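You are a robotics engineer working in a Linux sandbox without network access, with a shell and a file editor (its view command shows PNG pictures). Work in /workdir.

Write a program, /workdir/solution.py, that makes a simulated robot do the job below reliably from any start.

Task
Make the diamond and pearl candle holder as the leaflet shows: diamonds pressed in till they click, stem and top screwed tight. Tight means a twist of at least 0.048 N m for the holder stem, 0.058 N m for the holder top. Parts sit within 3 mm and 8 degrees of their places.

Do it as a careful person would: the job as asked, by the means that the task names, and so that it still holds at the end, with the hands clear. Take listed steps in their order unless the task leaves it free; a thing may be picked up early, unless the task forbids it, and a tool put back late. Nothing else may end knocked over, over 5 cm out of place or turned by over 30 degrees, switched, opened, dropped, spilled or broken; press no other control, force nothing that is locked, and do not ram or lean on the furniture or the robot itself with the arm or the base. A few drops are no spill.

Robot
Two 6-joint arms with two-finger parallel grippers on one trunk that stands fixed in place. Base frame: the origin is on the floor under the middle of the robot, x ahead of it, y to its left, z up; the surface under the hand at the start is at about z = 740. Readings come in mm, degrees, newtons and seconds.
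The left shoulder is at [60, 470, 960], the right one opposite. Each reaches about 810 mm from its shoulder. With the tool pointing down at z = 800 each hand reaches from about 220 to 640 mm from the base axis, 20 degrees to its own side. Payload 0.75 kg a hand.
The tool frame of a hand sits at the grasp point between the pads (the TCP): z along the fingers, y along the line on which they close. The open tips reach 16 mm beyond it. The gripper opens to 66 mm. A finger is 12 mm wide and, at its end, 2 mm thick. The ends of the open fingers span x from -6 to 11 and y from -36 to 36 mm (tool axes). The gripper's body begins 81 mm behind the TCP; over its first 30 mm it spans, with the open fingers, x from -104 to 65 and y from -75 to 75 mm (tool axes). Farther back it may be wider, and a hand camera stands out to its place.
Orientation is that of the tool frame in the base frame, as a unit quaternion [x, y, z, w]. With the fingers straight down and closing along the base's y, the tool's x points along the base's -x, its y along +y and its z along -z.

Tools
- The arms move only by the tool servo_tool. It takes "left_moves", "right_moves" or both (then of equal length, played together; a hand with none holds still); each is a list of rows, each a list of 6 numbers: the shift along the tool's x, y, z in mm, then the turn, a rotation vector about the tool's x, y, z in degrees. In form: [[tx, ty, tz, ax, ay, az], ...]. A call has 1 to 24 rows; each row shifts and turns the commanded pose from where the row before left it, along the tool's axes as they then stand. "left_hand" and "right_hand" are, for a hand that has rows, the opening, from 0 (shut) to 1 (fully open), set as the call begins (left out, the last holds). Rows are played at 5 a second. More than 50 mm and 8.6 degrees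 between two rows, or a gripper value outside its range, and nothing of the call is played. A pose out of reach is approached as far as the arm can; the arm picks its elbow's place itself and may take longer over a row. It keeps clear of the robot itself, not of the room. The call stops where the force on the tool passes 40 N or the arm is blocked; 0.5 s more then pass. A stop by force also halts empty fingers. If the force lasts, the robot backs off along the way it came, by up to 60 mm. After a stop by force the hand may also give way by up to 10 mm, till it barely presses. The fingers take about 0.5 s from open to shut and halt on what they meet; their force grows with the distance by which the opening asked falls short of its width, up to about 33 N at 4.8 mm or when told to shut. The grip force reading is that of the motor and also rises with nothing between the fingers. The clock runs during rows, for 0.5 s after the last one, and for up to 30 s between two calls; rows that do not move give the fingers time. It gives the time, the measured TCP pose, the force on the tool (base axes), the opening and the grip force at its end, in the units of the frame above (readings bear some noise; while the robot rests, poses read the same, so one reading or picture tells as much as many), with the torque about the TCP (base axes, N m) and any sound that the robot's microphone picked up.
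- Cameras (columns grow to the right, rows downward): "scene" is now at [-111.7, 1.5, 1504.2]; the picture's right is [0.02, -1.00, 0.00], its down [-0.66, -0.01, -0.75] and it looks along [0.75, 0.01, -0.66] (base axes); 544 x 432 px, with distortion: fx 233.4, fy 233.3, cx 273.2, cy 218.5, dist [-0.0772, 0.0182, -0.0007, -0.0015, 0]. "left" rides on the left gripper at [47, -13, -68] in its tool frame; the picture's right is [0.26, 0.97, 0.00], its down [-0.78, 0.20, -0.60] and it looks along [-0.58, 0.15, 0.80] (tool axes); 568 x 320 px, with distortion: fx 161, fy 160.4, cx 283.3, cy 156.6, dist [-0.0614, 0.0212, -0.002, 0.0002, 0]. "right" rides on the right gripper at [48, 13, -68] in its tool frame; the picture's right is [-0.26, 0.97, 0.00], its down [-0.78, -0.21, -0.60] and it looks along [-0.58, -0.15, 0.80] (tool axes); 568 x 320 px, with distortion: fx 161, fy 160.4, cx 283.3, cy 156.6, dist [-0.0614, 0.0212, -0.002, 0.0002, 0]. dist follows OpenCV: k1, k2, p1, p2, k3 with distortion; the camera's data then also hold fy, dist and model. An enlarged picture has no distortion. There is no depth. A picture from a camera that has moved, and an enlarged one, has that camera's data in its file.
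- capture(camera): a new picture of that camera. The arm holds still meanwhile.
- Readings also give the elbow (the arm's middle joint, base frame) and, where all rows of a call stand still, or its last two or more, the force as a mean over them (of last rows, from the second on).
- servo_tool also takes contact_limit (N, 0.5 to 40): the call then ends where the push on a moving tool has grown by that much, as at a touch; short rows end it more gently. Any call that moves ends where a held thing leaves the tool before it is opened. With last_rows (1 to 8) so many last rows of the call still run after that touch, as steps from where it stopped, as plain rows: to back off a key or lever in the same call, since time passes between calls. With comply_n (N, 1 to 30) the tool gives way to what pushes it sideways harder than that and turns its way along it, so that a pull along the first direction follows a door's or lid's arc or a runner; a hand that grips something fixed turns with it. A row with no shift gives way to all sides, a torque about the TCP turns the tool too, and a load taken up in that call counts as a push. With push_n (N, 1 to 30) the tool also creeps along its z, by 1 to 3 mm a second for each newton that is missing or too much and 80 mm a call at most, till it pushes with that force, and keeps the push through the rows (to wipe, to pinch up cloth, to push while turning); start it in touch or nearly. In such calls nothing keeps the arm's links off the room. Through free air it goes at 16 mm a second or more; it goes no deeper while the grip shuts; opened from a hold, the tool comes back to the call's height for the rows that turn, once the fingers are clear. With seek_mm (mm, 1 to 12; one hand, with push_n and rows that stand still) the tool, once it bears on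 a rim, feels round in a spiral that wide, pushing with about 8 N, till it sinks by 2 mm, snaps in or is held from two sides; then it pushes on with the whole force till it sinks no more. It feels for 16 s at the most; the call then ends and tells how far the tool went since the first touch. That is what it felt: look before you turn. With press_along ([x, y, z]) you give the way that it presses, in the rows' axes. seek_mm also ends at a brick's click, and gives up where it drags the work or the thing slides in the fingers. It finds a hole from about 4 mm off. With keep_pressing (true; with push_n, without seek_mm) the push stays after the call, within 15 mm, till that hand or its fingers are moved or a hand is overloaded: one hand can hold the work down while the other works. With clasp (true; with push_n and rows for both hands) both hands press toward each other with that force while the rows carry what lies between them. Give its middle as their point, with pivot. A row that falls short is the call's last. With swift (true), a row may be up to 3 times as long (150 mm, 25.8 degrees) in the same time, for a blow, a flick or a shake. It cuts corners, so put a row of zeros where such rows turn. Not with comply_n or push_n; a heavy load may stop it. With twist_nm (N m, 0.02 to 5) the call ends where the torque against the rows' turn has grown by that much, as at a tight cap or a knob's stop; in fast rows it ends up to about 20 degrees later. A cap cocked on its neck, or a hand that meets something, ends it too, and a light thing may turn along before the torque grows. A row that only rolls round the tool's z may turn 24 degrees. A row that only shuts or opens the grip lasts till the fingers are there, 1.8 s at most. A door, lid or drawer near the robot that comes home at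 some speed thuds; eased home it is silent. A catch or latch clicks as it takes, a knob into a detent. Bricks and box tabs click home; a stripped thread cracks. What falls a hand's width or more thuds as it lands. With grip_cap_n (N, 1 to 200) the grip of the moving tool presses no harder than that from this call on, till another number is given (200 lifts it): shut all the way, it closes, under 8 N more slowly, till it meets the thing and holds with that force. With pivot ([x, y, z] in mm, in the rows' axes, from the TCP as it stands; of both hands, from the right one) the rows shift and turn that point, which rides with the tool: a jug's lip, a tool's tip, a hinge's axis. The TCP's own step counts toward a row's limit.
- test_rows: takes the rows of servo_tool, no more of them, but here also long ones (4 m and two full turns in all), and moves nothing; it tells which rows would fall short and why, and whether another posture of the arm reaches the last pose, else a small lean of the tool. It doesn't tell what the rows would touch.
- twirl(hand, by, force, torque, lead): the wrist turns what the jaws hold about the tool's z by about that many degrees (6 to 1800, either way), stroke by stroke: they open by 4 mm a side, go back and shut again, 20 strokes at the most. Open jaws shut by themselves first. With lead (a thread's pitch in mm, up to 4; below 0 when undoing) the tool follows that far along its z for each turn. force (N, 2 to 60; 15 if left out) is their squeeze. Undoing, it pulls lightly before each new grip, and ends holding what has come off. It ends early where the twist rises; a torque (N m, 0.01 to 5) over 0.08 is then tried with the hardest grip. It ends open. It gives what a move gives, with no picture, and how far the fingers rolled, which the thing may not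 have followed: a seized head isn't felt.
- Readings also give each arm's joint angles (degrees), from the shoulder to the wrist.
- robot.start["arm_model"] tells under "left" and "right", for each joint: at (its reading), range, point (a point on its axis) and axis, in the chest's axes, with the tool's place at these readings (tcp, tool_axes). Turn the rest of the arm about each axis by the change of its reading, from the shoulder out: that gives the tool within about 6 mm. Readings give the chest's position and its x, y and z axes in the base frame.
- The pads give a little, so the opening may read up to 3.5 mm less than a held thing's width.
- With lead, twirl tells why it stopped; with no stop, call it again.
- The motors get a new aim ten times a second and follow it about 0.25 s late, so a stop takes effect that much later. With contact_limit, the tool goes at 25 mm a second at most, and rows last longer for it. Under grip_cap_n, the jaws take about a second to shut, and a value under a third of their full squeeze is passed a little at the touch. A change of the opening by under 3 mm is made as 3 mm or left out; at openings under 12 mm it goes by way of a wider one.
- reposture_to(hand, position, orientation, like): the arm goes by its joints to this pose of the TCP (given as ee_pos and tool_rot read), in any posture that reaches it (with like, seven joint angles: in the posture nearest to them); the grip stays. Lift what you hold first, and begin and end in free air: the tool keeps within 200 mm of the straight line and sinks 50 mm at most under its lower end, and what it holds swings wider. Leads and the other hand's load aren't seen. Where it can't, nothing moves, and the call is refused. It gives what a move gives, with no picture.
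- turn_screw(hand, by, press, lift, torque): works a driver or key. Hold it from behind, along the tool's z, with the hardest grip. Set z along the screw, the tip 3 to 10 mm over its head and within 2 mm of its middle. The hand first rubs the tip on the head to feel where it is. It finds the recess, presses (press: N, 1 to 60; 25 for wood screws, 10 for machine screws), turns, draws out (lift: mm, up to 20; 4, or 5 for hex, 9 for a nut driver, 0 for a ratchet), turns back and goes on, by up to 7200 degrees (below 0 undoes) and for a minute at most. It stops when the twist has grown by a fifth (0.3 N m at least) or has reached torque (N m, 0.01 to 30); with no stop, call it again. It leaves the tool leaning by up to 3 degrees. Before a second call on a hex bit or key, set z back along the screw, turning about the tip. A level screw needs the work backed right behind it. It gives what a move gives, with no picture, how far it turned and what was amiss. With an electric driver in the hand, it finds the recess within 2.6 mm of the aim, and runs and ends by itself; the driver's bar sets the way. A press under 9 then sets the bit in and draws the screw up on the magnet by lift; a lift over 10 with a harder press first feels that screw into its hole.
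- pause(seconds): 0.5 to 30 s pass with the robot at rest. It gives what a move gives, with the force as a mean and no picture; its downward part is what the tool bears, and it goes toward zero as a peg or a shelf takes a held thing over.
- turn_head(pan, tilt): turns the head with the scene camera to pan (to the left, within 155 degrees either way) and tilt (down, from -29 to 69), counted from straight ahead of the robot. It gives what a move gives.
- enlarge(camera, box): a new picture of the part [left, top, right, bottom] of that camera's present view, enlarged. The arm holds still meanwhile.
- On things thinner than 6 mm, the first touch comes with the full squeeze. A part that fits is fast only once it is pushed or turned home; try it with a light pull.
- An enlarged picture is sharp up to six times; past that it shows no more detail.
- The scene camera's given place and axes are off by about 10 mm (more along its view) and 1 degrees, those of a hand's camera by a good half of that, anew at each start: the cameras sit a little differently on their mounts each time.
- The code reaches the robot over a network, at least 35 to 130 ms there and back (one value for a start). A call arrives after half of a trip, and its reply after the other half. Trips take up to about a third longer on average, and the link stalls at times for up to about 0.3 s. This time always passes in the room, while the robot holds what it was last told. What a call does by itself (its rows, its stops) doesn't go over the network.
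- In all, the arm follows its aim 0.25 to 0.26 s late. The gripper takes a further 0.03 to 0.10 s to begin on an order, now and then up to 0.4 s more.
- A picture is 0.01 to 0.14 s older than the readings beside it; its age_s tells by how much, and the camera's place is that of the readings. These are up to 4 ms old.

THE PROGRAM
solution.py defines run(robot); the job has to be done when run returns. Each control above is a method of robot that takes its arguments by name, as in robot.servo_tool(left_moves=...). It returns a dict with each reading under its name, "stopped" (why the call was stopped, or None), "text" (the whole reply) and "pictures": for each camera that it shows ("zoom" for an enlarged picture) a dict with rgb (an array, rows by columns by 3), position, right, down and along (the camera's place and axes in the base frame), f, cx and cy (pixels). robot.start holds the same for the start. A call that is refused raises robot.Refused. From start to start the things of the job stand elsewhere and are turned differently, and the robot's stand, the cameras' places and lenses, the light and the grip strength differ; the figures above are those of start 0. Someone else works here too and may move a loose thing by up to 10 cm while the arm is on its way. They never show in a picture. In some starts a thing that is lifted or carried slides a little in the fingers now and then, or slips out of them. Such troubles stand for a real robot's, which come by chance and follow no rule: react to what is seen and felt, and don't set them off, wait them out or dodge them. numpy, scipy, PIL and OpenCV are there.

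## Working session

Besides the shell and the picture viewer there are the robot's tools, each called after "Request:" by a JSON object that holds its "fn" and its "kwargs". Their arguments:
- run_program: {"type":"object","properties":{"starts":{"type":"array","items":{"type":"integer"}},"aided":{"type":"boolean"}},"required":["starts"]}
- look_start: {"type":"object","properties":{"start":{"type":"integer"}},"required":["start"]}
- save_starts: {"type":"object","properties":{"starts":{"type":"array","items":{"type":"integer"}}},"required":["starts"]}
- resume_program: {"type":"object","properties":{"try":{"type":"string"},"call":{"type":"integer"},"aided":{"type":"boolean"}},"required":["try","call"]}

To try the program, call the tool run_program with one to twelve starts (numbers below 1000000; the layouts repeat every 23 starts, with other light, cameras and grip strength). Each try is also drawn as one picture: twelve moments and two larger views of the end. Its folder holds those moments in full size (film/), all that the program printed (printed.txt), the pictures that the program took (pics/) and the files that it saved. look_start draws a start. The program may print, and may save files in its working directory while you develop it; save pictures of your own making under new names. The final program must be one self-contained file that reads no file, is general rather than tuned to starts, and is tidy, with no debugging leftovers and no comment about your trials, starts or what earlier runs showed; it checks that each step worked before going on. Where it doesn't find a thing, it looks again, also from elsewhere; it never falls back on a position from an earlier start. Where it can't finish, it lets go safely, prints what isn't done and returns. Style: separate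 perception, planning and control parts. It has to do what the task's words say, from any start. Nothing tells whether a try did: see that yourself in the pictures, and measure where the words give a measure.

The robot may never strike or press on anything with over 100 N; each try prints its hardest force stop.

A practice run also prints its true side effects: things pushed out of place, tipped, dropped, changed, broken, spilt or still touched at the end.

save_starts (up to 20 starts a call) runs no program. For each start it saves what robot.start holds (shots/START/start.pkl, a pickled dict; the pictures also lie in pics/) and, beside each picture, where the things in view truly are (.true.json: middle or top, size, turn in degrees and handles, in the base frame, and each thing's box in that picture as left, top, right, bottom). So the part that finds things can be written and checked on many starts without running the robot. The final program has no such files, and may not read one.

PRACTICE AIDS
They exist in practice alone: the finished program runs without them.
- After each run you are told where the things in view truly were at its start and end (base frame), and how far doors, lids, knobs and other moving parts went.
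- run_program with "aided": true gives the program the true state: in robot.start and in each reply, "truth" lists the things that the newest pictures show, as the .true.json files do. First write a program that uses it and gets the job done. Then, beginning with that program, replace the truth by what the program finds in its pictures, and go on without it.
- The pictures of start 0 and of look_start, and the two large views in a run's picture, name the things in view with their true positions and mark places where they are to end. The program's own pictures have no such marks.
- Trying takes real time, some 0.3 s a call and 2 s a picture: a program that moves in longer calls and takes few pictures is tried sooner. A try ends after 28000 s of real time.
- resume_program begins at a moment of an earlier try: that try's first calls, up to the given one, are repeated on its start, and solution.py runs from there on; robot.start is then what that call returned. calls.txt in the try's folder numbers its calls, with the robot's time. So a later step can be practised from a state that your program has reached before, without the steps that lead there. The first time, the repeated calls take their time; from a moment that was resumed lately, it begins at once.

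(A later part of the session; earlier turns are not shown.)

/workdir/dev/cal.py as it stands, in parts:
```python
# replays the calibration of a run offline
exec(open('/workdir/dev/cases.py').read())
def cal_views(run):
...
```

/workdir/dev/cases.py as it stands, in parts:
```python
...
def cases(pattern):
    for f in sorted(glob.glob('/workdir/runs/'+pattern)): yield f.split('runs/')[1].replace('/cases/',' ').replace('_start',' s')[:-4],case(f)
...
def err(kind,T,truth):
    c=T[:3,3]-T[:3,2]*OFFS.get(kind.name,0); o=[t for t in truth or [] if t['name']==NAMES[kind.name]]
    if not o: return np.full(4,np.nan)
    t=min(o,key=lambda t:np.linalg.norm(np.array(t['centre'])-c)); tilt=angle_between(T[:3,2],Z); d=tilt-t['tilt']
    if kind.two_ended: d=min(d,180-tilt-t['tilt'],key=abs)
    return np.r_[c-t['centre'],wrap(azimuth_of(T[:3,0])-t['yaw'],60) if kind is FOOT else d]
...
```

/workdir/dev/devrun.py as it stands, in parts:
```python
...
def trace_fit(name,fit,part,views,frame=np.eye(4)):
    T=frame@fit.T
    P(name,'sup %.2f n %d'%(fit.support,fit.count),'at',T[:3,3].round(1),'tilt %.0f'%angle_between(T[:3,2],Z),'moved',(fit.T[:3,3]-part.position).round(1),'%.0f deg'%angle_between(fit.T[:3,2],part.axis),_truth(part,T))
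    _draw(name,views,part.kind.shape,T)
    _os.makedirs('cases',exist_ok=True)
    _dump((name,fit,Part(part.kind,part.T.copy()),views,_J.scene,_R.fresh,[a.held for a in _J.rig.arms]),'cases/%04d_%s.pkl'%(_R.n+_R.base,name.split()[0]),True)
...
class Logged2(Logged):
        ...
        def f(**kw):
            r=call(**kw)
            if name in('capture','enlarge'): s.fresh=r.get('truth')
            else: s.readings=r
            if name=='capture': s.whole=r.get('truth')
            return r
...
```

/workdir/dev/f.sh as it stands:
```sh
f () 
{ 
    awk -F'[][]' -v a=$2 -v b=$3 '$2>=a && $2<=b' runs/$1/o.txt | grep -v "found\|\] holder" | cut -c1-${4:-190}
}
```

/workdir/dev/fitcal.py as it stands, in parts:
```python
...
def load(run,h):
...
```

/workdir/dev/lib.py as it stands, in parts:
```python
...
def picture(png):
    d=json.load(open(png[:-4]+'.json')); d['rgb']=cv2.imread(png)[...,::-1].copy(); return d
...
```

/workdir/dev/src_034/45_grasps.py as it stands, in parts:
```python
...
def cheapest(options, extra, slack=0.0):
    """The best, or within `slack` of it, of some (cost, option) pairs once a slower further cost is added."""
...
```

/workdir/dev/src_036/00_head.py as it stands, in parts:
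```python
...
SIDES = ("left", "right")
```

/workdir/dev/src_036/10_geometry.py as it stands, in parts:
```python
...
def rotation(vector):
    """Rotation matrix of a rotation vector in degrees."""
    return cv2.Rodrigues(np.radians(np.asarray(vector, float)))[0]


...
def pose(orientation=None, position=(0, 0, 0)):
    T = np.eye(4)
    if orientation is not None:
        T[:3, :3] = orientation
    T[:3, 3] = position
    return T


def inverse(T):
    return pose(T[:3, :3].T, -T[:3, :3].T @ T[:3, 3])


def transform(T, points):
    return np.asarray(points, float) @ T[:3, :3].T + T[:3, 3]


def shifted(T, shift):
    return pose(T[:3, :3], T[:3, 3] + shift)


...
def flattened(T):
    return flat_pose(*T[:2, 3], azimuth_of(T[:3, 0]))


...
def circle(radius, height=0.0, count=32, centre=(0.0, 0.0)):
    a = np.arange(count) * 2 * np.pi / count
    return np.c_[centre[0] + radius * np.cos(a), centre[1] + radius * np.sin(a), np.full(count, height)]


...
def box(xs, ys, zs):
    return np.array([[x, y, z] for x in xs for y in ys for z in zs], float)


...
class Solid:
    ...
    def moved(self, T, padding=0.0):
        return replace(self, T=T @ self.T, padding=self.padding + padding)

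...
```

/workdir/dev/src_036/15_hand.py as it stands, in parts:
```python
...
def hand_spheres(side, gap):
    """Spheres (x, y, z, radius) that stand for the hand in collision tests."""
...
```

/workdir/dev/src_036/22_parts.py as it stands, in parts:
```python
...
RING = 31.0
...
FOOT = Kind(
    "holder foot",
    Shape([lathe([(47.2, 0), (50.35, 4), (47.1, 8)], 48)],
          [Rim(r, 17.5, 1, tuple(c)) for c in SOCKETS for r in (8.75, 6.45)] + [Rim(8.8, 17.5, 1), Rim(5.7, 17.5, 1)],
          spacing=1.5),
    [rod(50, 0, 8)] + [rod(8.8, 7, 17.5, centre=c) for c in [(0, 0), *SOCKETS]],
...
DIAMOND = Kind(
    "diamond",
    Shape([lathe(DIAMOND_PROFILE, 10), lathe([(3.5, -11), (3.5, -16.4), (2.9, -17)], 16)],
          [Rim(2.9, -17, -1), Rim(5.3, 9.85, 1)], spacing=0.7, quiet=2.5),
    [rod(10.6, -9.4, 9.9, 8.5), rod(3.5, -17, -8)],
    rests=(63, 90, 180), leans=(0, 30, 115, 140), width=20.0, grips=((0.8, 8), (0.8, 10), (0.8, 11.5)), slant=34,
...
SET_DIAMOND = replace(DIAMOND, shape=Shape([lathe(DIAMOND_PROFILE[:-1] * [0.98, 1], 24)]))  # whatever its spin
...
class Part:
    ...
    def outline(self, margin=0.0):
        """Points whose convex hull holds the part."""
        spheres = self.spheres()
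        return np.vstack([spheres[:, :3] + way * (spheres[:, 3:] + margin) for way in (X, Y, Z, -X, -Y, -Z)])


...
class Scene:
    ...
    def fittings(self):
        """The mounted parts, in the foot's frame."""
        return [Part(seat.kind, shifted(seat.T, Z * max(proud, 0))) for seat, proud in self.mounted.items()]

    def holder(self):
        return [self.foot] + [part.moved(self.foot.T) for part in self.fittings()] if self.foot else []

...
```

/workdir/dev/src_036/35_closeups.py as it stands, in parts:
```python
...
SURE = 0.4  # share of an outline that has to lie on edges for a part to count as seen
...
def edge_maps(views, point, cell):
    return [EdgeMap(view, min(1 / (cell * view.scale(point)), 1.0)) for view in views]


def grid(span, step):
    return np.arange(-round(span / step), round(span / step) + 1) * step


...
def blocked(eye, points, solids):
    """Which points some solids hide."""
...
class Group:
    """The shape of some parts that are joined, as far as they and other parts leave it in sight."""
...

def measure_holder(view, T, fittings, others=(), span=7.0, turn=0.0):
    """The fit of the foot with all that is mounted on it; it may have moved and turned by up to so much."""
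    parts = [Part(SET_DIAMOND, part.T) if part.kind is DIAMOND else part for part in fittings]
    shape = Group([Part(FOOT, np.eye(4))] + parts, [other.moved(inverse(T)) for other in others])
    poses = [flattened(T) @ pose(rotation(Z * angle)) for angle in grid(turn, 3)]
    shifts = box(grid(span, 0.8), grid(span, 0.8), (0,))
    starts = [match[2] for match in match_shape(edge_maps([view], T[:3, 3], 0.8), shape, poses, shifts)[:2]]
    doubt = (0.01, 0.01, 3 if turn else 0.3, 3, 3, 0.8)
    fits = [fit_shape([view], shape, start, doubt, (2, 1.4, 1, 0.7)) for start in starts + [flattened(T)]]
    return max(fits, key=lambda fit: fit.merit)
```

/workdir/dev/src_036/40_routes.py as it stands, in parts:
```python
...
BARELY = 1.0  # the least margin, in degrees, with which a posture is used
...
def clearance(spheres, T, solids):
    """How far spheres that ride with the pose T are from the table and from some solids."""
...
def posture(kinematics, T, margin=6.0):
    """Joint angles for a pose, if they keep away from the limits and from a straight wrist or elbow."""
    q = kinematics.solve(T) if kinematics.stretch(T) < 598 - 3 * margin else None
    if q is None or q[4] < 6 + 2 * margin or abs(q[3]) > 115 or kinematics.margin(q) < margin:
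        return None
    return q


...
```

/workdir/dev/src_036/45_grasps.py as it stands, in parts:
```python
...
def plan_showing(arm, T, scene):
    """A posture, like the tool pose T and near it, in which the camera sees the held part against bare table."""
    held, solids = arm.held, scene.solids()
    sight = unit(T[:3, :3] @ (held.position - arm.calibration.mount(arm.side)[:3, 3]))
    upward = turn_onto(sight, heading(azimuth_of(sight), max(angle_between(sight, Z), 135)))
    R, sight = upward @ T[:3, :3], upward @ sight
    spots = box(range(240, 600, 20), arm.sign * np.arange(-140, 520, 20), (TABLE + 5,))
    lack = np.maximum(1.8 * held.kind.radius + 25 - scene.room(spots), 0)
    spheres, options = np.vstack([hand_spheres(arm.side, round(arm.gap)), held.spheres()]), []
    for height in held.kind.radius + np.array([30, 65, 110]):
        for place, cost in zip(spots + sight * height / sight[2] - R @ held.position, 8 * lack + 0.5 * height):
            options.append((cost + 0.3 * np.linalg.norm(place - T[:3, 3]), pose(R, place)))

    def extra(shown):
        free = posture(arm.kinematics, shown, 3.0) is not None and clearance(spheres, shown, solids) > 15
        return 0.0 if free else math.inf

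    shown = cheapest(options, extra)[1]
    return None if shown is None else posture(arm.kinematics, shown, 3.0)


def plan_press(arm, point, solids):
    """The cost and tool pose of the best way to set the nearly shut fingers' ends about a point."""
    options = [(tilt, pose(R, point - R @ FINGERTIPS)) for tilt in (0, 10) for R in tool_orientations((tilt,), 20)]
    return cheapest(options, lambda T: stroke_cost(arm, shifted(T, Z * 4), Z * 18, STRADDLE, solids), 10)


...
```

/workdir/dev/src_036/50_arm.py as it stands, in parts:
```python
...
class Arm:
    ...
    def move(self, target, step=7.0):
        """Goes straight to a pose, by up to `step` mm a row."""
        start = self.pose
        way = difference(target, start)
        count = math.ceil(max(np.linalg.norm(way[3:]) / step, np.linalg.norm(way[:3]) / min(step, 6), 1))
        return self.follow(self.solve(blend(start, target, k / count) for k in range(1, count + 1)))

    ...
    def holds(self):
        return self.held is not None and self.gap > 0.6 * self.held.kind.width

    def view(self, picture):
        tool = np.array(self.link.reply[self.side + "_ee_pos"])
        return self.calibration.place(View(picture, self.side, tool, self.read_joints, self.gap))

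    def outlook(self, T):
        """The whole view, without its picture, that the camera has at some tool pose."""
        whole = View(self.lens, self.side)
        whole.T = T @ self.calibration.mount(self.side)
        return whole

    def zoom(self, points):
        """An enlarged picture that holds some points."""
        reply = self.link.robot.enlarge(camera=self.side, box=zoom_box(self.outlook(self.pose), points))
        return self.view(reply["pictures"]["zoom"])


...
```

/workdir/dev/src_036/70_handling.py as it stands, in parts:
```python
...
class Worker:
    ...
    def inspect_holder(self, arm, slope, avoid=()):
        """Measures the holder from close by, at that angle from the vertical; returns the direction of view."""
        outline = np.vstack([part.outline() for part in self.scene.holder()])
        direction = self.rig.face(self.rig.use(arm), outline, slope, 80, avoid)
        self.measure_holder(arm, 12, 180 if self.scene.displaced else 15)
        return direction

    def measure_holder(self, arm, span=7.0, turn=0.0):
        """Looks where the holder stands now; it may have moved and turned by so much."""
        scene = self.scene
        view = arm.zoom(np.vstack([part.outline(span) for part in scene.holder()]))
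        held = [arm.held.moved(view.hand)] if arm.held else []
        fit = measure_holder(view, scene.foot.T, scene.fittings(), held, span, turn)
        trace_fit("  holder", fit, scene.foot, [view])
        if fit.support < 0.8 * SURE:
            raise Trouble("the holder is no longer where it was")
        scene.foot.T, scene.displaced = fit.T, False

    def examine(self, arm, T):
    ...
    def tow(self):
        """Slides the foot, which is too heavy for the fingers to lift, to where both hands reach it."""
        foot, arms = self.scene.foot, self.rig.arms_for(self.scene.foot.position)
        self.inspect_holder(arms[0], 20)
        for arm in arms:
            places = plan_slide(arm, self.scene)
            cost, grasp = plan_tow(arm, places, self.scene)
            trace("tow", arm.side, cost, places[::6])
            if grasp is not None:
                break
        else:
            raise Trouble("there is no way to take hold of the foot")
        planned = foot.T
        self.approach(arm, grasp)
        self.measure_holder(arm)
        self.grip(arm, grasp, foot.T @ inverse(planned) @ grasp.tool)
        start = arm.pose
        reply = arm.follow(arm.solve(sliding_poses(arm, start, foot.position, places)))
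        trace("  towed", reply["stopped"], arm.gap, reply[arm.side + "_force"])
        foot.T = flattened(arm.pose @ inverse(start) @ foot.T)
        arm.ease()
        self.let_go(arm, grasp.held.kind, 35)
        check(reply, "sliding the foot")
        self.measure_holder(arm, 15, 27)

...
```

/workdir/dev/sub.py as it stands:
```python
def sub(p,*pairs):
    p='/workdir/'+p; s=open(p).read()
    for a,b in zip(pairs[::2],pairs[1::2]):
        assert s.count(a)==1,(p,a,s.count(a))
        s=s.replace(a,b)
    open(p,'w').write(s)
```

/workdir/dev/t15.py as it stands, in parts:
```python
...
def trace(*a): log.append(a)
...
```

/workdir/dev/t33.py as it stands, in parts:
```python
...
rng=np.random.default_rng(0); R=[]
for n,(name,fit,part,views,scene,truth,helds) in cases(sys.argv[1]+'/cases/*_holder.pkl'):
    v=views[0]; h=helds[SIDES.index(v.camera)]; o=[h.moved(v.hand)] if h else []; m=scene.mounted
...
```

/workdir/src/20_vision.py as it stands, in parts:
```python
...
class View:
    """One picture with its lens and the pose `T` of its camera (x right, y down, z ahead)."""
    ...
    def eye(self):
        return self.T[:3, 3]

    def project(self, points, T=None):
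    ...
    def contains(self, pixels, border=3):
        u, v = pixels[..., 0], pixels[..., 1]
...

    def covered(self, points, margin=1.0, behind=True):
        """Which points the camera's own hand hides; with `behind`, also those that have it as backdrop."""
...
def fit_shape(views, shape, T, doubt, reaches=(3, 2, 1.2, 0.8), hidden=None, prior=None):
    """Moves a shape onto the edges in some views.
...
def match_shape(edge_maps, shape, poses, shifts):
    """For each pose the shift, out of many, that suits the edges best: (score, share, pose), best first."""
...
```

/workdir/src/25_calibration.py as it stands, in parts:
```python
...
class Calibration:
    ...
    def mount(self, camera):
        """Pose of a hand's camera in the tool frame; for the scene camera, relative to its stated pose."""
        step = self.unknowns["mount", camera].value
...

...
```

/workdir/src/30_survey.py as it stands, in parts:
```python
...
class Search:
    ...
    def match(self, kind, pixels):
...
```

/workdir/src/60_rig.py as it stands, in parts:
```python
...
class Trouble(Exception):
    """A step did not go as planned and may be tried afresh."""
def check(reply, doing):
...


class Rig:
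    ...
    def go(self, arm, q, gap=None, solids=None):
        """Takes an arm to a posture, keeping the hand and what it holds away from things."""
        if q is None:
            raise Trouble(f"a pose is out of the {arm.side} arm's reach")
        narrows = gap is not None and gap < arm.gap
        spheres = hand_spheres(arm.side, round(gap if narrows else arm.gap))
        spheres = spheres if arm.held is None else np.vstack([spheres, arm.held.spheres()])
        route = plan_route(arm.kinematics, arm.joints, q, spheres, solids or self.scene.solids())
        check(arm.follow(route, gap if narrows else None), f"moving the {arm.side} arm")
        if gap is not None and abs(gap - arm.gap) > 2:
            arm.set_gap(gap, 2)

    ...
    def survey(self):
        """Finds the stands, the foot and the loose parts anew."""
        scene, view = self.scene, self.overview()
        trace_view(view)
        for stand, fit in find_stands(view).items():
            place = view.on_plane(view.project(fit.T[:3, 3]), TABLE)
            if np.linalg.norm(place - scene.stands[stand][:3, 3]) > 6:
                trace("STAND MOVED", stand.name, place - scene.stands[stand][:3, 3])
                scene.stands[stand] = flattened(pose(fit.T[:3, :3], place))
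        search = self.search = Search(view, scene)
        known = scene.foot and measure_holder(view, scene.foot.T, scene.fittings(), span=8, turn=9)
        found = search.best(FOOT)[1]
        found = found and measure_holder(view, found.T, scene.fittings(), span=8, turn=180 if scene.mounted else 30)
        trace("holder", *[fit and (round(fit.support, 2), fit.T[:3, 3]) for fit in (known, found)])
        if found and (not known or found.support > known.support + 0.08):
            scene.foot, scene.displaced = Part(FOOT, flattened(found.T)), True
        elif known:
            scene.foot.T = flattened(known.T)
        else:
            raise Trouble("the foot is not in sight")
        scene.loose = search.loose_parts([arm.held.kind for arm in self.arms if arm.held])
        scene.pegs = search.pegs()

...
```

```bash
cd /workdir; grep -h "^\[[0-9]*\]   holder" runs/036_*/o.txt | awk '{print $4, $6}' | sort -n | awk '{printf "%s/%s ", $1,$2}' | cut -c1-1200; echo; . dev/f.sh; f 036_start7 690 800
```

```text
0.00/0 0.00/0 0.13/773 0.14/708 0.15/750 0.15/774 0.15/783 0.15/785 0.16/772 0.17/731 0.17/762 0.18/771 0.18/791 0.20/774 0.25/291 0.26/332 0.26/765 0.29/402 0.32/604 0.34/512 0.37/1023 0.37/515 0.38/1039 0.38/541 0.38/603 0.40/1039 0.40/469 0.40/539 0.42/620 0.43/1509 0.43/267 0.44/763 0.44/903 0.45/1555 0.46/1262 0.46/1326 0.46/526 0.46/609 0.46/882 0.47/1346 0.47/479 0.47/737 0.48/1050 0.48/1350 0.48/1524 0.48/1541 0.48/1560 0.48/614 0.48/631 0.48/732 0.49/1490 0.49/1517 0.49/1536 0.49/1567 0.49/531 0.49/924 0.50/1039 0.50/1056 0.50/1067 0.50/1529 0.50/1542 0.50/370 0.50/382 0.50/526 0.50/541 0.50/556 0.50/69 0.50/711 0.50/772 0.51/1051 0.51/1273 0.51/408 0.51/507 0.51/561 0.51/752 0.51/758 0.51/760 0.51/768 0.51/791 0.51/891 0.51/927 0.52/1067 0.52/431 0.52/492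 0.52/698 0.52/848 0.53/1040 0.53/1041 0.53/1043 0.53/1232 0.53/1269 0.53/354 0.53/373 0.53/399 0.53/403 0.53/432 0.53/461 0.53/556 0.53/587 0.53/690 0.53/698 0.53/760 0.53/799 0.53/868 0.53/920 0.54/1049 0.54/1068 0.54/1075 0.54/1245 0.54/1277 0.54/1329 0.54/378 0.54/489 0.54/555 0.54/845 0.54/849 0.54/858 0.54/888 0.54/908 0.55/1081 0.55/1088 0.55/403 0.55/444 0.55/518 0.55/527 0.55/866 0.55/936 0.56/504 0.56/721 0.56/7

[690]   stroke 19 -1.15 [361.9  -0.5 810.3] F [2.0, -2.2, 7.2] Mz 0.08 gap 6.6  foot [354.0, -7.0, 749.0] yaw -74 t0 stem [354.0, -7.0, 794.0] yaw -46 t0
[696]   holder sup 0.58 n 853 at [358.   -3.3 739.3] tilt 0 moved [-1.  -0.4  0.7] 0 deg err [ 4.   3.7 -0.7] truetilt 0 yawerr 0
[697]   sits sup 0.65 n 277 at [357.8  -3.2 793.7] tilt 1 moved [-0.2  0.   0.2] 1 deg err [ 3.8  3.8 -0.3] truetilt 0
[697] === STEP 8 white pearl t 1265 cpu 173 wall 1166
[712] inspect white pearl sup 0.16 n 231 at [ 440.8 -262.5  765.1] tilt 60 moved [-17.1 -12.3   3. ] 61 deg err [-23.2  19.5   3.1] truetilt 0
[716] inspect white pearl sup 0.90 n 313 at [ 459.7 -156.3  763.2] tilt 1 moved [-10.9  -1.9   1.2] 2 deg err [-5.3  1.7  1.2] truetilt 0
[716] grasp plan_grasp right 7.7 [ 0.  1.  4. -0.  8. 36.]
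[718]   confirm sup 0.90 n 164 at [ 459.5 -156.6  763.4] tilt 1 moved [-0.2 -0.2  0.2] 0 deg err [-5.5  1.4  1.4] truetilt 0
[720]   reach reaching for the white pearl [-0.46  1.03  1.44] None
[721]   shut 22.1
[724]   held sup 0.73 n 118 at [430.6 -25.1 783.5] tilt 2 moved [-0.5 -0.1  0.4] 1 deg err [-5.4  0.9  1.5] truetilt 0
[726]   holder sup 0.17 n 762 at [352.   -2.1 740.1] tilt 0 moved [-7.4  2.1  0.1] 0 deg err [-2.   4.9  0.1] truetilt 0 yawerr 1
[726] TROUBLE the holder is no longer where it was 
[739]   held sup 0.80 n 117 at [287.   53.1 788. ] tilt 1 moved [ 0.3  0.1 -0.7] 1 deg err [-5.   2.1  4. ] truetilt 2
[741]   holder sup 0.14 n 708 at [351.5 -11.1 739.5] tilt 0 moved [-7.8 -7.  -0.5] 0 deg err [-2.5 -4.1 -0.5] truetilt 0 yawerr 0
[741] TROUBLE the holder is no longer where it was 
[745]   reach putting the white pearl down [-0.5   0.56  0.69] None
[762] inspect white pearl sup 0.64 n 308 at [ 360.8 -199.   751.5] tilt 3 moved [-11.2  -1.8   1.3] 3 deg err [-5.2  1.   1.5] truetilt 0
[762] grasp plan_grasp right 10.9 [ 0.  3.  3.  0.  8. 36.]
[765]   confirm sup 0.80 n 163 at [ 360.9 -198.6  751.5] tilt 3 moved [ 0.2  0.3 -0. ] 1 deg err [-5.1  1.4  1.5] truetilt 0
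[767]   reach reaching for the white pearl [-0.23  0.33 -0.29] None
[768]   shut 21.4
[771]   held sup 0.86 n 115 at [438.8 -25.2 785.6] tilt 2 moved [ 0.3 -0.1 -0.1] 2 deg err [-5.2  0.8  2.6] truetilt 3
[773]   holder sup 0.18 n 771 at [353.3  -8.5 740.1] tilt 0 moved [-6.2 -4.4  0.1] 0 deg err [-0.7 -1.5  0.1] truetilt 0 yawerr -0
[773] TROUBLE the holder is no longer where it was 
[788]   held sup 0.80 n 115 at [285.5   3.5 785.8] tilt 0 moved [-0.1 -0.  -0. ] 0 deg err [-5.5  2.5  3.8] truetilt 1
[790]   holder sup 0.20 n 774 at [351.4  -5.3 740.4] tilt 0 moved [-7.9 -1.1  0.4] 0 deg err [-2.6  1.7  0.4] truetilt 0 yawerr 0
[790] TROUBLE the holder is no longer where it was 
[795]   reach putting the white pearl down [-0.84  0.36  0.56] None
```

```bash
cd /workdir; grep  "^\[[0-9]*\]   holder" runs/036_*/o.txt | awk '$4<0.42 || $6<250' | grep -v start7 | cut -c1-170; grep -c TROUBLE runs/036_*/o.txt; grep -h TROUBLE runs/036_*/o.txt | cut -d' ' -f2- | sort | uniq -c
```

```text
runs/036_start10/o.txt:[81]   holder sup 0.37 n 515 at [339.5  -4.  739.9] tilt 0 moved [ 1.8 -6.2 -0.1] 0 deg err [ 1.5  4.  -0.1] truetilt 0 yawerr -1
runs/036_start10/o.txt:[659]   holder sup 0.00 n 0 at [332.7 -11.9 740. ] tilt 0 moved [-7.2 -7.2  0. ] 0 deg err [-6.3 -2.9  0. ] truetilt 0 yawerr 1
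runs/036_start10/o.txt:[675]   holder sup 0.00 n 0 at [339.8  -4.7 740. ] tilt 0 moved [0. 0. 0.] 0 deg err [0.8 4.3 0. ] truetilt 0 yawerr 1
runs/036_start10/o.txt:[862]   holder sup 0.40 n 469 at [339.4  -4.3 740.8] tilt 0 moved [-0.4 -0.2  0.8] 0 deg err [1.4 4.7 0.8] truetilt 0 yawerr 0
runs/036_start11/o.txt:[86]   holder sup 0.34 n 512 at [344.6  13.  737.3] tilt 0 moved [-1.1  4.6 -2.7] 0 deg err [ 3.6  4.  -2.7] truetilt 0 yawerr 1
runs/036_start4/o.txt:[330]   holder sup 0.38 n 541 at [346.7  -3.9 742.3] tilt 0 moved [-0.4  1.6  2.3] 0 deg err [-6.3 -0.9  2.3] truetilt 0 yawerr -1
runs/036_start4/o.txt:[506]   holder sup 0.38 n 603 at [346.2  -5.  741.7] tilt 0 moved [-1.2  0.9  1.7] 0 deg err [-6.8 -2.   1.7] truetilt 0 yawerr -0
runs/036_start4/o.txt:[806]   holder sup 0.50 n 69 at [347.9  -7.7 740. ] tilt 0 moved [-0.1 -2.4  0. ] 0 deg err [-5.1 -5.7  0. ] truetilt 0 yawerr -0
runs/036_start5/o.txt:[337]   holder sup 0.32 n 604 at [350.5   4.8 739.1] tilt 0 moved [-2.9 -4.  -0.9] 0 deg err [-1.5 -2.2 -0.9] truetilt 0 yawerr 1
runs/036_start5/o.txt:[689]   holder sup 0.87 n 153 at [350.3  14.2 739.7] tilt 0 moved [-0.9  2.3 -0.3] 0 deg err [ 1.3  4.2 -0.3] truetilt 0 yawerr 0
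runs/036_start5/o.txt:[794]   holder sup 0.26 n 765 at [349.2  15.2 740.4] tilt 0 moved [-4.   6.3  0.4] 0 deg err [-0.8  8.2  0.4] truetilt 0 yawerr 1
runs/036_start6/o.txt:[648]   holder sup 0.40 n 1039 at [338.8  -5.1 740.5] tilt 0 moved [0.7 0.1 2. ] 0 deg err [-1.2 -3.1  0.5] truetilt 0 yawerr -0
runs/036_start6/o.txt:[698]   holder sup 0.37 n 1023 at [338.4  -4.9 740.7] tilt 0 moved [0.1 0.2 3.5] 0 deg err [-1.6 -2.9  0.7] truetilt 0 yawerr -2
runs/036_start6/o.txt:[732]   holder sup 0.38 n 1039 at [338.   -4.8 740.3] tilt 0 moved [ 0.1 -0.1  3. ] 0 deg err [-1.  -2.8  0.3] truetilt 0 yawerr -0
runs/036_start8/o.txt:[753]   holder sup 0.69 n 193 at [345.8  -3.1 740.2] tilt 0 moved [0.  0.8 0.2] 0 deg err [-1.2  0.9  0.2] truetilt 0 yawerr 1
runs/036_start9/o.txt:[86]   holder sup 0.40 n 539 at [337.8  -2.1 740.9] tilt 0 moved [-10.6  -9.7   0.9] 0 deg err [-1.2  0.9  0.9] truetilt 0 yawerr -3
runs/036_start9/o.txt:[102]   holder sup 0.29 n 402 at [339.3  -1.  740.6] tilt 0 moved [ 1.4  1.1 -0.3] 0 deg err [0.3 2.  0.6] truetilt 0 yawerr -2
runs/036_start10/o.txt:2
runs/036_start11/o.txt:12
runs/036_start4/o.txt:0
runs/036_start5/o.txt:2
runs/036_start6/o.txt:1
runs/036_start7/o.txt:14
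runs/036_start8/o.txt:0
runs/036_start9/o.txt:13
      7 TROUBLE moving the right arm: stopped in row 18 (right hand): the arm was blocked (hand on something outside); the commanded pose is now the measured one 
      1 TROUBLE moving the right arm: stopped in row 18 (right hand): the arm was blocked; the commanded pose is now the measured one 
      1 TROUBLE moving the right arm: stopped in row 18 (right hand): the force on the tool passed its limit at 40 N (the readings are from after the stop); the commanded pose is now the measured one 
     12 TROUBLE no holder top is to be had 
      1 TROUBLE reaching for the holder top: something is in the way 
      3 TROUBLE reaching for the white pearl: something is in the way 
      1 TROUBLE the diamond does not go into its place 
     18 TROUBLE the holder is no longer where it was 
```

```bash
cd /workdir; ls runs/036_start10/fits | grep -E "0659|0675|0081|0862"; cat dev/tile.py; python3 dev/tile.py /tmp/a.jpg 3 0.6 runs/036_start10/fits/0659_holder.jpg runs/036_start10/fits/0675_holder.jpg runs/036_start4/fits/0806_holder.jpg runs/036_start5/fits/0337_holder.jpg runs/036_start5/fits/0794_holder.jpg runs/036_start9/fits/0102_holder.jpg runs/036_start4/fits/0330_holder.jpg runs/036_start6/fits/0698_holder.jpg runs/036_start11/fits/0086_holder.jpg
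```

```text
0081_holder.jpg
0659_holder.jpg
0675_holder.jpg
0862_holder.jpg
import sys,cv2,numpy as np
# usage: tile.py out cols scale files...
out,cols,sc=sys.argv[1],int(sys.argv[2]),float(sys.argv[3])
fs=sys.argv[4:]
ims=[cv2.imread(f) for f in fs]
ims=[cv2.resize(i,None,fx=sc,fy=sc,interpolation=cv2.INTER_AREA if sc<1 else cv2.INTER_CUBIC) for i in ims]
H=max(i.shape[0] for i in ims);W=max(i.shape[1] for i in ims)
rows=(len(ims)+cols-1)//cols
o=np.zeros((rows*H,cols*W,3),np.uint8)
for k,(i,f) in enumerate(zip(ims,fs)):
    cv2.putText(i,f.split('/')[-1][:-4],(3,12),0,0.4,(0,255,255),1)
    o[k//cols*H:k//cols*H+i.shape[0],k%cols*W:k%cols*W+i.shape[1]]=i
cv2.imwrite(out,o)
```

View /tmp/a.jpg

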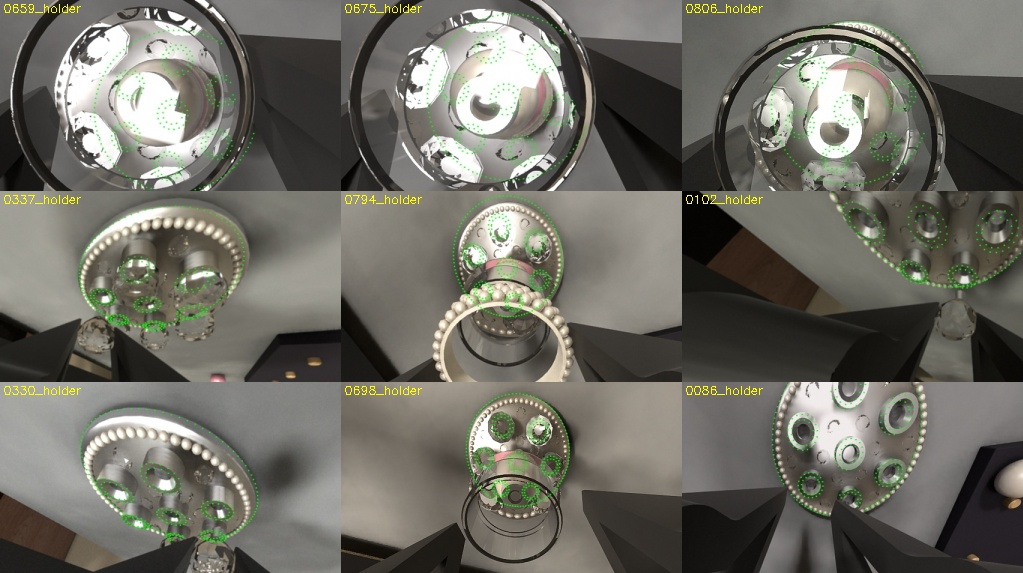

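```bash
cd /workdir; cat dev/lib.py | head -30; cat > dev/t36.py <<'EOF'
exec(open('/workdir/dev/cases.py').read())
import time
tot=0
for n,(name,fit,part,views,scene,truth,helds) in cases(sys.argv[1]+'/cases/*_holder.pkl'):
    if fit.support>float(sys.argv[2]): continue
    v=views[0]; h=helds[SIDES.index(v.camera)]; o=[h.moved(v.hand)] if h else []
    t=time.time(); f=measure_holder(v,part.T,scene.fittings(),o,14.0,0.0); t=time.time()-t
    print(n[4:-7],len(scene.mounted),h.kind.name[-5:] if h else '-----','old %.2f n%4d'%(fit.support,fit.count),err(FOOT,fit.T,truth).round(1),'new %.2f n%4d'%(f.support,f.count),err(FOOT,f.T,truth).round(1),'%.1fs'%t)
EOF
python3 dev/t36.py '036_*' 0.43
```

```text
# offline access to the sources
import glob,json,pickle,sys,os,time
exec(''.join(open(f).read() for f in sorted(glob.glob('/workdir/src/*.py'))),globals())
np.set_printoptions(precision=2,suppress=True,linewidth=200)
def trace(*a): pass
def picture(png):
    d=json.load(open(png[:-4]+'.json')); d['rgb']=cv2.imread(png)[...,::-1].copy(); return d
def old_views(run,h):
    L=pickle.load(open(f'/workdir/runs/{run}/log.pkl','rb')); out=[]; last={}
    fs=sorted(glob.glob(f'/workdir/runs/{run}/pics/*.png')); fs=[f for f in fs if '/000_' not in f]; i=0
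    for n,kw,r,c in L:
        if 'left_ee_pos' in r: last=r
        if n in('capture','enlarge'):
            f=fs[i]; i+=1
            if kw['camera']==h: out.append(View(picture(f),h,np.array(last[h+'_ee_pos']),np.array(last[h+'_joint angles'])[Kinematics.JOINTS],last[h+'_finger_gap']))
    st=dict(L[0][2]); st['pictures']={k:picture(f'/workdir/runs/{run}/pics/000_{k}.png') for k in('left','right','scene')}
    return st,out
def draw(view,items,scale=1):
    im=cv2.resize(view.rgb[...,::-1],None,fx=scale,fy=scale,interpolation=cv2.INTER_CUBIC)
    for px,c in items:
        for u in px:
            if np.all(np.abs(u)<1e4): cv2.circle(im,tuple(np.rint(((u+.5)*scale-.5)*16).astype(int)),10,c,-1,cv2.LINE_AA,4)
    return im
def sheet(ims,cols,out='/tmp/t.png',labels=None):
    h=max(i.shape[0] for i in ims); w=max(i.shape[1] for i in ims); S=np.zeros((h*-(-len(ims)//cols),w*cols,3),np.uint8)
    for k,i in enumerate(ims):
        y,x=k//cols*h,k%cols*w; S[y:y+i.shape[0],x:x+i.shape[1]]=i
        if labels: cv2.putText(S,str(labels[k]),(x+2,y+12),0,.42,(0,255,255),1,cv2.LINE_AA)
    cv2.imwrite(out,S)
def load_log(run):
s10 0081 0 ----- old 0.37 n 515 [ 1.5  4.  -0.1 -1.3] new 0.25 n 500 [-0.7 11.2  0.1 12.9] 0.1s
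s10 0659 10 r top old 0.00 n   0 [-6.3 -2.9  0.   0.7] new 0.00 n   0 [0.9 4.3 0.  0.7] 0.2s
s10 0675 10 r top old 0.00 n   0 [0.8 4.3 0.  0.7] new 0.00 n   0 [0.8 4.3 0.  0.7] 0.2s
s10 0862 12 andle old 0.40 n 469 [1.4 4.7 0.8 0.4] new 0.40 n 469 [1.4 4.7 0.8 0.4] 0.4s
s11 0086 0 ----- old 0.34 n 512 [ 3.6  4.  -2.7  1.2] new 0.41 n 500 [ 4.2  4.6  0.8 -3.8] 0.1s
s4 0330 2 amond old 0.38 n 541 [-6.3 -0.9  2.3 -0.6] new 0.38 n 541 [-6.3 -0.9  2.3 -0.6] 0.1s
s4 0506 5 amond old 0.38 n 603 [-6.8 -2.   1.7 -0.3] new 0.38 n 603 [-6.8 -2.   1.7 -0.3] 0.1s
s5 0337 5 amond old 0.32 n 604 [-1.5 -2.2 -0.9  0.8] new 0.32 n 604 [-1.5 -2.2 -0.9  0.8] 0.1s
s5 0390 5 amond old 0.42 n 620 [0.3 1.5 0.6 0.7] new 0.42 n 620 [0.3 1.5 0.6 0.7] 0.1s
s5 0794 11  band old 0.26 n 765 [-0.8  8.2  0.4  0.7] new 0.26 n 765 [-0.8  8.2  0.4  0.7] 0.4s
s6 0648 11 ----- old 0.40 n1039 [-1.2 -3.1  0.5 -0.3] new 0.40 n1039 [-1.2 -3.1  0.5 -0.3] 0.3s
s6 0698 11 ----- old 0.37 n1023 [-1.6 -2.9  0.7 -2.1] new 0.37 n1023 [-1.6 -2.9  0.7 -2.1] 0.3s
s6 0732 11 ----- old 0.38 n1039 [-1.  -2.8  0.3 -0.3] new 0.38 n1039 [-1.  -2.8  0.3 -0.3] 0.3s
s7 0277 0 amond old 0.25 n 291 [ 1.3  3.1 -1.5  0.5] new 0.25 n 291 [ 1.3  3.1 -1.5  0.5] 0.1s
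s7 0297 0 amond old 0.26 n 332 [ 1.2  3.1 -1.5  0.6] new 0.53 n 312 [ 4.2  4.3 -0.8  0.4] 0.1s
s7 0726 7 pearl old 0.17 n 762 [-2.   4.9  0.1  0.6] new 0.19 n 714 [-8.3  0.3  0.4  0.2] 0.2s
s7 0741 7 pearl old 0.14 n 708 [-2.5 -4.1 -0.5  0.4] new 0.21 n 733 [-6.8  1.   1.2  0.5] 0.2s
s7 0773 7 pearl old 0.18 n 771 [-0.7 -1.5  0.1 -0.1] new 0.41 n 754 [-6.1  1.6  2.  -0.1] 0.2s
s7 0790 7 pearl old 0.20 n 774 [-2.6  1.7  0.4  0.5] new 0.45 n 751 [-5.9  1.5  1.9 -0.2] 0.2s
s7 0822 7 pearl old 0.15 n 774 [ 4.6  3.  -1.3  0.5] new 0.45 n 795 [-5.4  1.3  2.1  0.4] 0.2s
s7 0837 7 pearl old 0.17 n 731 [ 1.  -3.6 -1.9  0.3] new 0.23 n 749 [-8.7  2.2 -2.  -0.1] 0.2s
s7 0868 7 pearl old 0.15 n 785 [-1.1  4.1  0.3  0.2] new 0.43 n 799 [-5.9  1.3  1.8  0.5] 0.2s
s7 0883 7 pearl old 0.15 n 783 [-0.5  4.4  0.8  0. ] new 0.44 n 800 [-5.8  1.5  2.2  0.5] 0.2s
s7 0914 7 pearl old 0.16 n 772 [ 4.2  3.1 -1.5  0.5] new 0.41 n 798 [-5.9  1.3  1.9  0.4] 0.2s
s7 0929 7 pearl old 0.15 n 750 [-0.6  4.6  0.2  0.2] new 0.30 n 789 [-6.8  1.  -0.7  0. ] 0.2s
s7 0960 7 pearl old 0.18 n 791 [-1.4 -0.3  1.5  0.3] new 0.43 n 794 [-5.6  1.5  2.2  0.3] 0.2s
s7 0975 7 pearl old 0.13 n 773 [-2.3  6.1  0.6  0.4] new 0.44 n 808 [-5.7  1.4  1.9  0.4] 0.2s
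s9 0086 0 ----- old 0.40 n 539 [-1.2  0.9  0.9 -2.8] new 0.20 n 534 [ 0.3  3.6 -1.8  8.5] 0.1s
s9 0102 0 amond old 0.29 n 402 [ 0.3  2.   0.6 -2.5] new 0.29 n 402 [ 0.3  2.   0.6 -2.5] 0.1s
```

```bash
cd /workdir; cat > dev/t37.py <<'EOF'
exec(open('/workdir/dev/cases.py').read())
import time, collections
def mh(view,T,fittings,others,span,turn,zs,zd,tilt,nst,reaches):
    parts = [Part(SET_DIAMOND, part.T) if part.kind is DIAMOND else part for part in fittings]
    shape = Group([Part(FOOT, np.eye(4))] + parts, [other.moved(inverse(T)) for other in others])
    T=flattened(T)
    poses = [T @ pose(rotation(Z * angle),Z*z) for angle in grid(turn, 3) for z in zs]
    shifts = box(grid(span, 0.8), grid(span, 0.8), (0,))
    starts = [match[2] for match in match_shape(edge_maps([view], T[:3, 3], 0.8), shape, poses, shifts)[:nst]]
    doubt = (tilt, tilt, 3 if turn else 0.5, 3, 3, zd)
    fits = [fit_shape([view], shape, start, doubt, reaches) for start in starts + [T]]
    return max(fits, key=lambda fit: fit.merit)
V={'old':(7,0,(0,),.8,.01,2,(2,1.4,1,.7)),
   'z':(14,3,(-3,0,3),1.5,.01,3,(2,1.4,1,.7)),
   'z+':(14,3,(-3,0,3),1.5,.01,3,(3,2,1.4,1,.7,.7)),
   'tilt':(14,3,(-3,0,3),1.5,.3,3,(3,2,1.4,1,.7,.7))}
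R=collections.defaultdict(list)
for n,(name,fit,part,views,scene,truth,helds) in cases('036_*/cases/*_holder.pkl'):
    v=views[0]; h=helds[SIDES.index(v.camera)]; o=[h.moved(v.hand)] if h else []
    if fit.count==0 or not h and not scene.mounted: continue
    if not h and int(n.split()[2][:4])%2: continue
    row=[]
    for k,a in V.items():
        f=mh(v,part.T,scene.fittings(),o,*a); row.append((f.support,err(FOOT,f.T,truth),f.T))
    R[n.split()[1],v.camera].append((n,row,len(scene.mounted),h and h.kind.name))
pickle.dump(dict(R),open('/tmp/t37.pkl','wb'))
EOF
time python3 dev/t37.py; cat > /tmp/s.py <<'EOF'
import pickle,numpy as np
np.set_printoptions(precision=2,suppress=True,linewidth=200)
R=pickle.load(open('/tmp/t37.pkl','rb'))
K=4;S=[[] for _ in range(K)];D=[[] for _ in range(K)]
for key,rows in R.items():
    med=np.nanmedian([r[1][2][1] for r in rows],0)
    for n,row,m,h in rows:
        for k in range(K): S[k].append(row[k][0]); D[k].append(row[k][1]-med)
        if row[2][0]<0.42 or np.linalg.norm((row[2][1]-med)[:2])>2.5: print(n,m,h,*['%.2f %s'%(r[0],(r[1]-med).round(1)) for r in row])
for k in range(K):
    d=np.array(D[k]); print(k,len(d),np.percentile(S[k],[1,5,25,50]),np.nanpercentile(np.linalg.norm(d[:,:2],axis=1),[50,90,97,100]),np.nanpercentile(abs(d[:,2]),[50,90,97,100]),np.nanpercentile(abs(d[:,3]),[50,90,97,100]))
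EOF
python3 /tmp/s.py
```

```text
036 s4 0330_holder 2 diamond 0.38 [ 0.4  0.5  0.1 -0.2] 0.41 [ 0.5  0.7  0.3 -0.2] 0.41 [ 0.6  0.9  0.4 -0.3] 0.41 [ 0.5  0.8  0.3 -0.4]
036 s5 0390_holder 5 diamond 0.41 [ 0.2  0.7 -0.3  0.1] 0.42 [ 0.2  0.7 -0.3  0.1] 0.41 [ 0.2  0.7 -0.3  0.1] 0.45 [ 0.1  0.7 -0.3  0.2]
036 s6 0364_holder 5 diamond 0.45 [-0.4 -0.9 -0.3 -0.4] 0.44 [-0.4 -0.9 -0.3 -0.4] 0.41 [-0.1 -1.8 -1.2 -0.1] 0.46 [-0.2 -1.4 -0.8 -0.3]
036 s7 0297_holder 0 diamond 0.23 [-2.9  0.1 -0.1  0.3] 0.28 [-0.1 -0.9  0.8 -3.3] 0.30 [ 0.6  0.1  1.9 -2.3] 0.36 [ 0.7  0.2  2.  -2.6]
036 s7 0773_holder 7 white pearl 0.18 [ 5.  -2.9 -1.9 -0.6] 0.42 [-0.4  0.2  0.1 -0.6] 0.41 [-0.4  0.2  0.  -0.6] 0.45 [-0.4  0.1  0.6 -0.4]
036 s9 0118_holder 0 diamond 0.53 [0.8 1.1 0.  0. ] 0.36 [0.8 0.3 0.7 2.3] 0.42 [0.8 1.  0.2 0.3] 0.56 [0.9 1.2 0.2 0.3]
0 172 [0.15 0.17 0.5  0.55] [ 0.53  1.65  5.99 10.47] [0.39 1.38 2.53 3.8 ] [0.21 0.64 1.02 2.05]
1 172 [0.27 0.34 0.51 0.56] [0.48 1.07 1.39 1.72] [0.34 0.92 2.22 3.94] [0.26 0.96 1.77 3.62]
2 172 [0.41 0.43 0.51 0.56] [0.45 1.06 1.39 1.97] [0.32 0.96 1.54 4.28] [0.23 0.79 1.59 2.29]
3 172 [0.44 0.47 0.54 0.58] [0.44 1.03 1.46 2.6 ] [0.35 0.91 1.55 2.21] [0.22 0.66 1.03 2.58]
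real	6m7.814s
user	5m57.375s
sys	0m1.790s
```

```bash
cd /workdir; cat > /tmp/e.py <<'EOF'
exec(open('dev/sub.py').read())
sub('src/35_closeups.py','''def measure_holder(view, T, fittings, others=(), span=7.0, turn=0.0):''','''def measure_holder(view, T, fittings, others=(), span=8.0, turn=3.0):''',
'''    poses = [flattened(T) @ pose(rotation(Z * angle)) for angle in grid(turn, 3)]
    shifts = box(grid(span, 0.8), grid(span, 0.8), (0,))
    starts = [match[2] for match in match_shape(edge_maps([view], T[:3, 3], 0.8), shape, poses, shifts)[:2]]
    doubt = (0.01, 0.01, 3 if turn else 0.3, 3, 3, 0.8)
    fits = [fit_shape([view], shape, start, doubt, (2, 1.4, 1, 0.7)) for start in starts + [flattened(T)]]
''','''    levels, doubt = ((0,), (0.01, 0.01, 3, 3, 3, 0.8)) if view.hand is None else ((-3, 0, 3), (0.3, 0.3, 3, 3, 3, 1.5))
    poses = [flattened(T) @ pose(rotation(Z * angle), Z * level) for angle in grid(turn, 3) for level in levels]
    shifts = box(grid(span, 0.8), grid(span, 0.8), (0,))
    starts = [match[2] for match in match_shape(edge_maps([view], T[:3, 3], 0.8), shape, poses, shifts)[:3]]
    fits = [fit_shape([view], shape, start, doubt, (3, 2, 1.4, 1, 0.7, 0.7)) for start in starts + [flattened(T)]]
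''')
sub('src/50_arm.py','''        whole = View(self.lens, self.side)
        whole.T = T @ self.calibration.mount(self.side)
''','''        whole = View(self.lens, self.side, gap=self.gap)
        whole.T, whole.hand = T @ self.calibration.mount(self.side), T
''','''    def view(self, picture):''','''    def spheres(self, gap):
        """Spheres that stand for the hand at some opening, and for what it holds."""
        hand = hand_spheres(self.side, round(gap))
        return hand if self.held is None else np.vstack([hand, self.held.spheres()])

    def view(self, picture):''')
sub('src/60_rig.py','''        spheres = hand_spheres(arm.side, round(gap if narrows else arm.gap))
        spheres = spheres if arm.held is None else np.vstack([spheres, arm.held.spheres()])
''','''        spheres = arm.spheres(gap if narrows else arm.gap)
''')
sub('src/45_grasps.py','''    spheres, options = np.vstack([hand_spheres(arm.side, round(arm.gap)), held.spheres()]), []
    for height in''','''    spheres, options = arm.spheres(arm.gap), []
    for height in''',
'''def plan_press(''','''def plan_sighting(arm, T, scene, avoid):
    """A short straight shift from the tool pose T, unlike those in `avoid`, that brings the foot into full view."""
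    marks = transform(scene.foot.T, np.vstack([circle(50, 6, 24), circle(RING, 18, 12)]))
    spheres, solids = arm.spheres(arm.gap), scene.solids()
    room = min(clearance(spheres, T, solids), 8) - 1

    def extra(shift):
        view = arm.outlook(shifted(T, shift))
        screens = arm.held.moved(view.hand).solids() if arm.held else []
        seen = view.contains(view.project(marks)) & ~view.covered(marks) & ~blocked(view.eye, marks, screens)
        free = not shift.any() or posture(arm.kinematics, view.hand, BARELY) is not None and all(
            clearance(spheres, shifted(T, shift * share), solids) > room for share in (0.15, 0.3, 0.6, 1))
        trace("   share", shift, round(seen.mean(), 2)) if not shift.any() else None
        return 400 * max(0.55 - seen.mean(), 0) if free else math.inf

    shifts = [shift for shift in box(grid(80, 20), grid(80, 20), (0, 30, 60))
              if all(math.dist(shift, other) > 35 for other in avoid)]
    return cheapest([(0.6 * np.linalg.norm(shift), shift) for shift in shifts], extra)[1]


def plan_press(''')
sub('src/70_handling.py','''        self.measure_holder(arm, 12, 180 if self.scene.displaced else 15)''','''        self.measure_holder(arm, 180 if self.scene.displaced else 15)''',
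'''    def measure_holder(self, arm, span=7.0, turn=0.0):
        """Looks where the holder stands now; it may have moved and turned by so much."""
        scene = self.scene
        view = arm.zoom(np.vstack([part.outline(span) for part in scene.holder()]))
        held = [arm.held.moved(view.hand)] if arm.held else []
        fit = measure_holder(view, scene.foot.T, scene.fittings(), held, span, turn)
        trace_fit("  holder", fit, scene.foot, [view])
        if fit.support < 0.8 * SURE:
            raise Trouble("the holder is no longer where it was")
        scene.foot.T, scene.displaced = fit.T, False
''','''    def measure_holder(self, arm, turn=3.0):
        """Looks where the holder stands now, stepping aside if need be; it may have turned by so much."""
        scene, start, shifts, fits = self.scene, arm.pose, [], []
        while len(fits) < 2 and not any(fit.support > 1.05 * SURE for fit in fits):
            if (shift := plan_sighting(arm, start, scene, shifts)) is None:
                break
            shifts.append(shift)
            if shift.any():
                check(arm.move(shifted(start, shift), 14), "looking at the holder")
            view = arm.zoom(np.vstack([part.outline(9) for part in scene.holder()]))
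            held = [arm.held.moved(view.hand)] if arm.held else []
            fits.append(measure_holder(view, scene.foot.T, scene.fittings(), held, 15, turn))
            trace_fit("  holder", fits[-1], scene.foot, [view])
            if shift.any():
                check(arm.move(start, 14), "looking at the holder")
        fit = max(fits, key=lambda fit: fit.support)
        if fit.support < 0.85 * SURE:
            raise Trouble("the holder is no longer where it was")
        scene.foot.T, scene.displaced = fit.T, False
''','''        self.measure_holder(arm, 15, 27)''','''        self.measure_holder(arm, 27)''')
sub('src/60_rig.py','''scene.fittings(), span=8, turn=9)''','''scene.fittings(), turn=9)''','''scene.fittings(), span=8, turn=180''','''scene.fittings(), turn=180''')
EOF
python3 /tmp/e.py; cat > dev/t38.py <<'EOF'
exec(open('/workdir/dev/cases.py').read())
import collections
R=collections.defaultdict(list)
lens={s:picture(f'/workdir/start0/pics/000_{s}.png') for s in SIDES}
for n,(name,fit,part,views,scene,truth,helds) in cases('036_*/cases/*_holder.pkl'):
    v=views[0]; h=helds[SIDES.index(v.camera)]
    marks = transform(scene.foot.T, np.vstack([circle(50, 6, 24), circle(RING, 18, 12)]))
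    screens=h.moved(v.hand).solids() if h else []
    seen = v.contains(v.project(marks)) & ~v.covered(marks) & ~blocked(v.eye, marks, screens)
    R[h.kind.name if h else '-%d'%len(scene.mounted)].append(seen.mean())
for k,v in R.items(): print(k,len(v),np.percentile(v,[0,10,25,50,100]))
EOF
python3 dev/t38.py
```

```text
-0 26 [0.72 0.75 0.78 0.88 1.  ]
diamond 52 [0.42 0.5  0.58 0.68 0.94]
holder stem 8 [0.61 0.65 0.67 0.72 0.89]
-7 62 [0.83 0.83 0.89 0.92 1.  ]
white pearl 24 [0.58 0.78 0.81 0.89 0.92]
-8 6 [0.94 0.94 0.94 0.96 1.  ]
pink pearl 6 [0.75 0.78 0.81 0.85 0.89]
-9 6 [0.89 0.89 0.9  0.96 1.  ]
-10 6 [0.89 0.9  0.92 0.93 1.  ]
holder top 7 [0.   0.   0.07 0.31 0.56]
-11 39 [0.92 0.94 1.   1.   1.  ]
pearl band 6 [0.75 0.75 0.75 0.78 0.89]
-12 5 [0.94 0.94 0.94 0.94 1.  ]
candle 5 [0.58 0.59 0.61 0.64 0.75]
-13 5 [0.81 0.86 0.94 0.97 1.  ]
```

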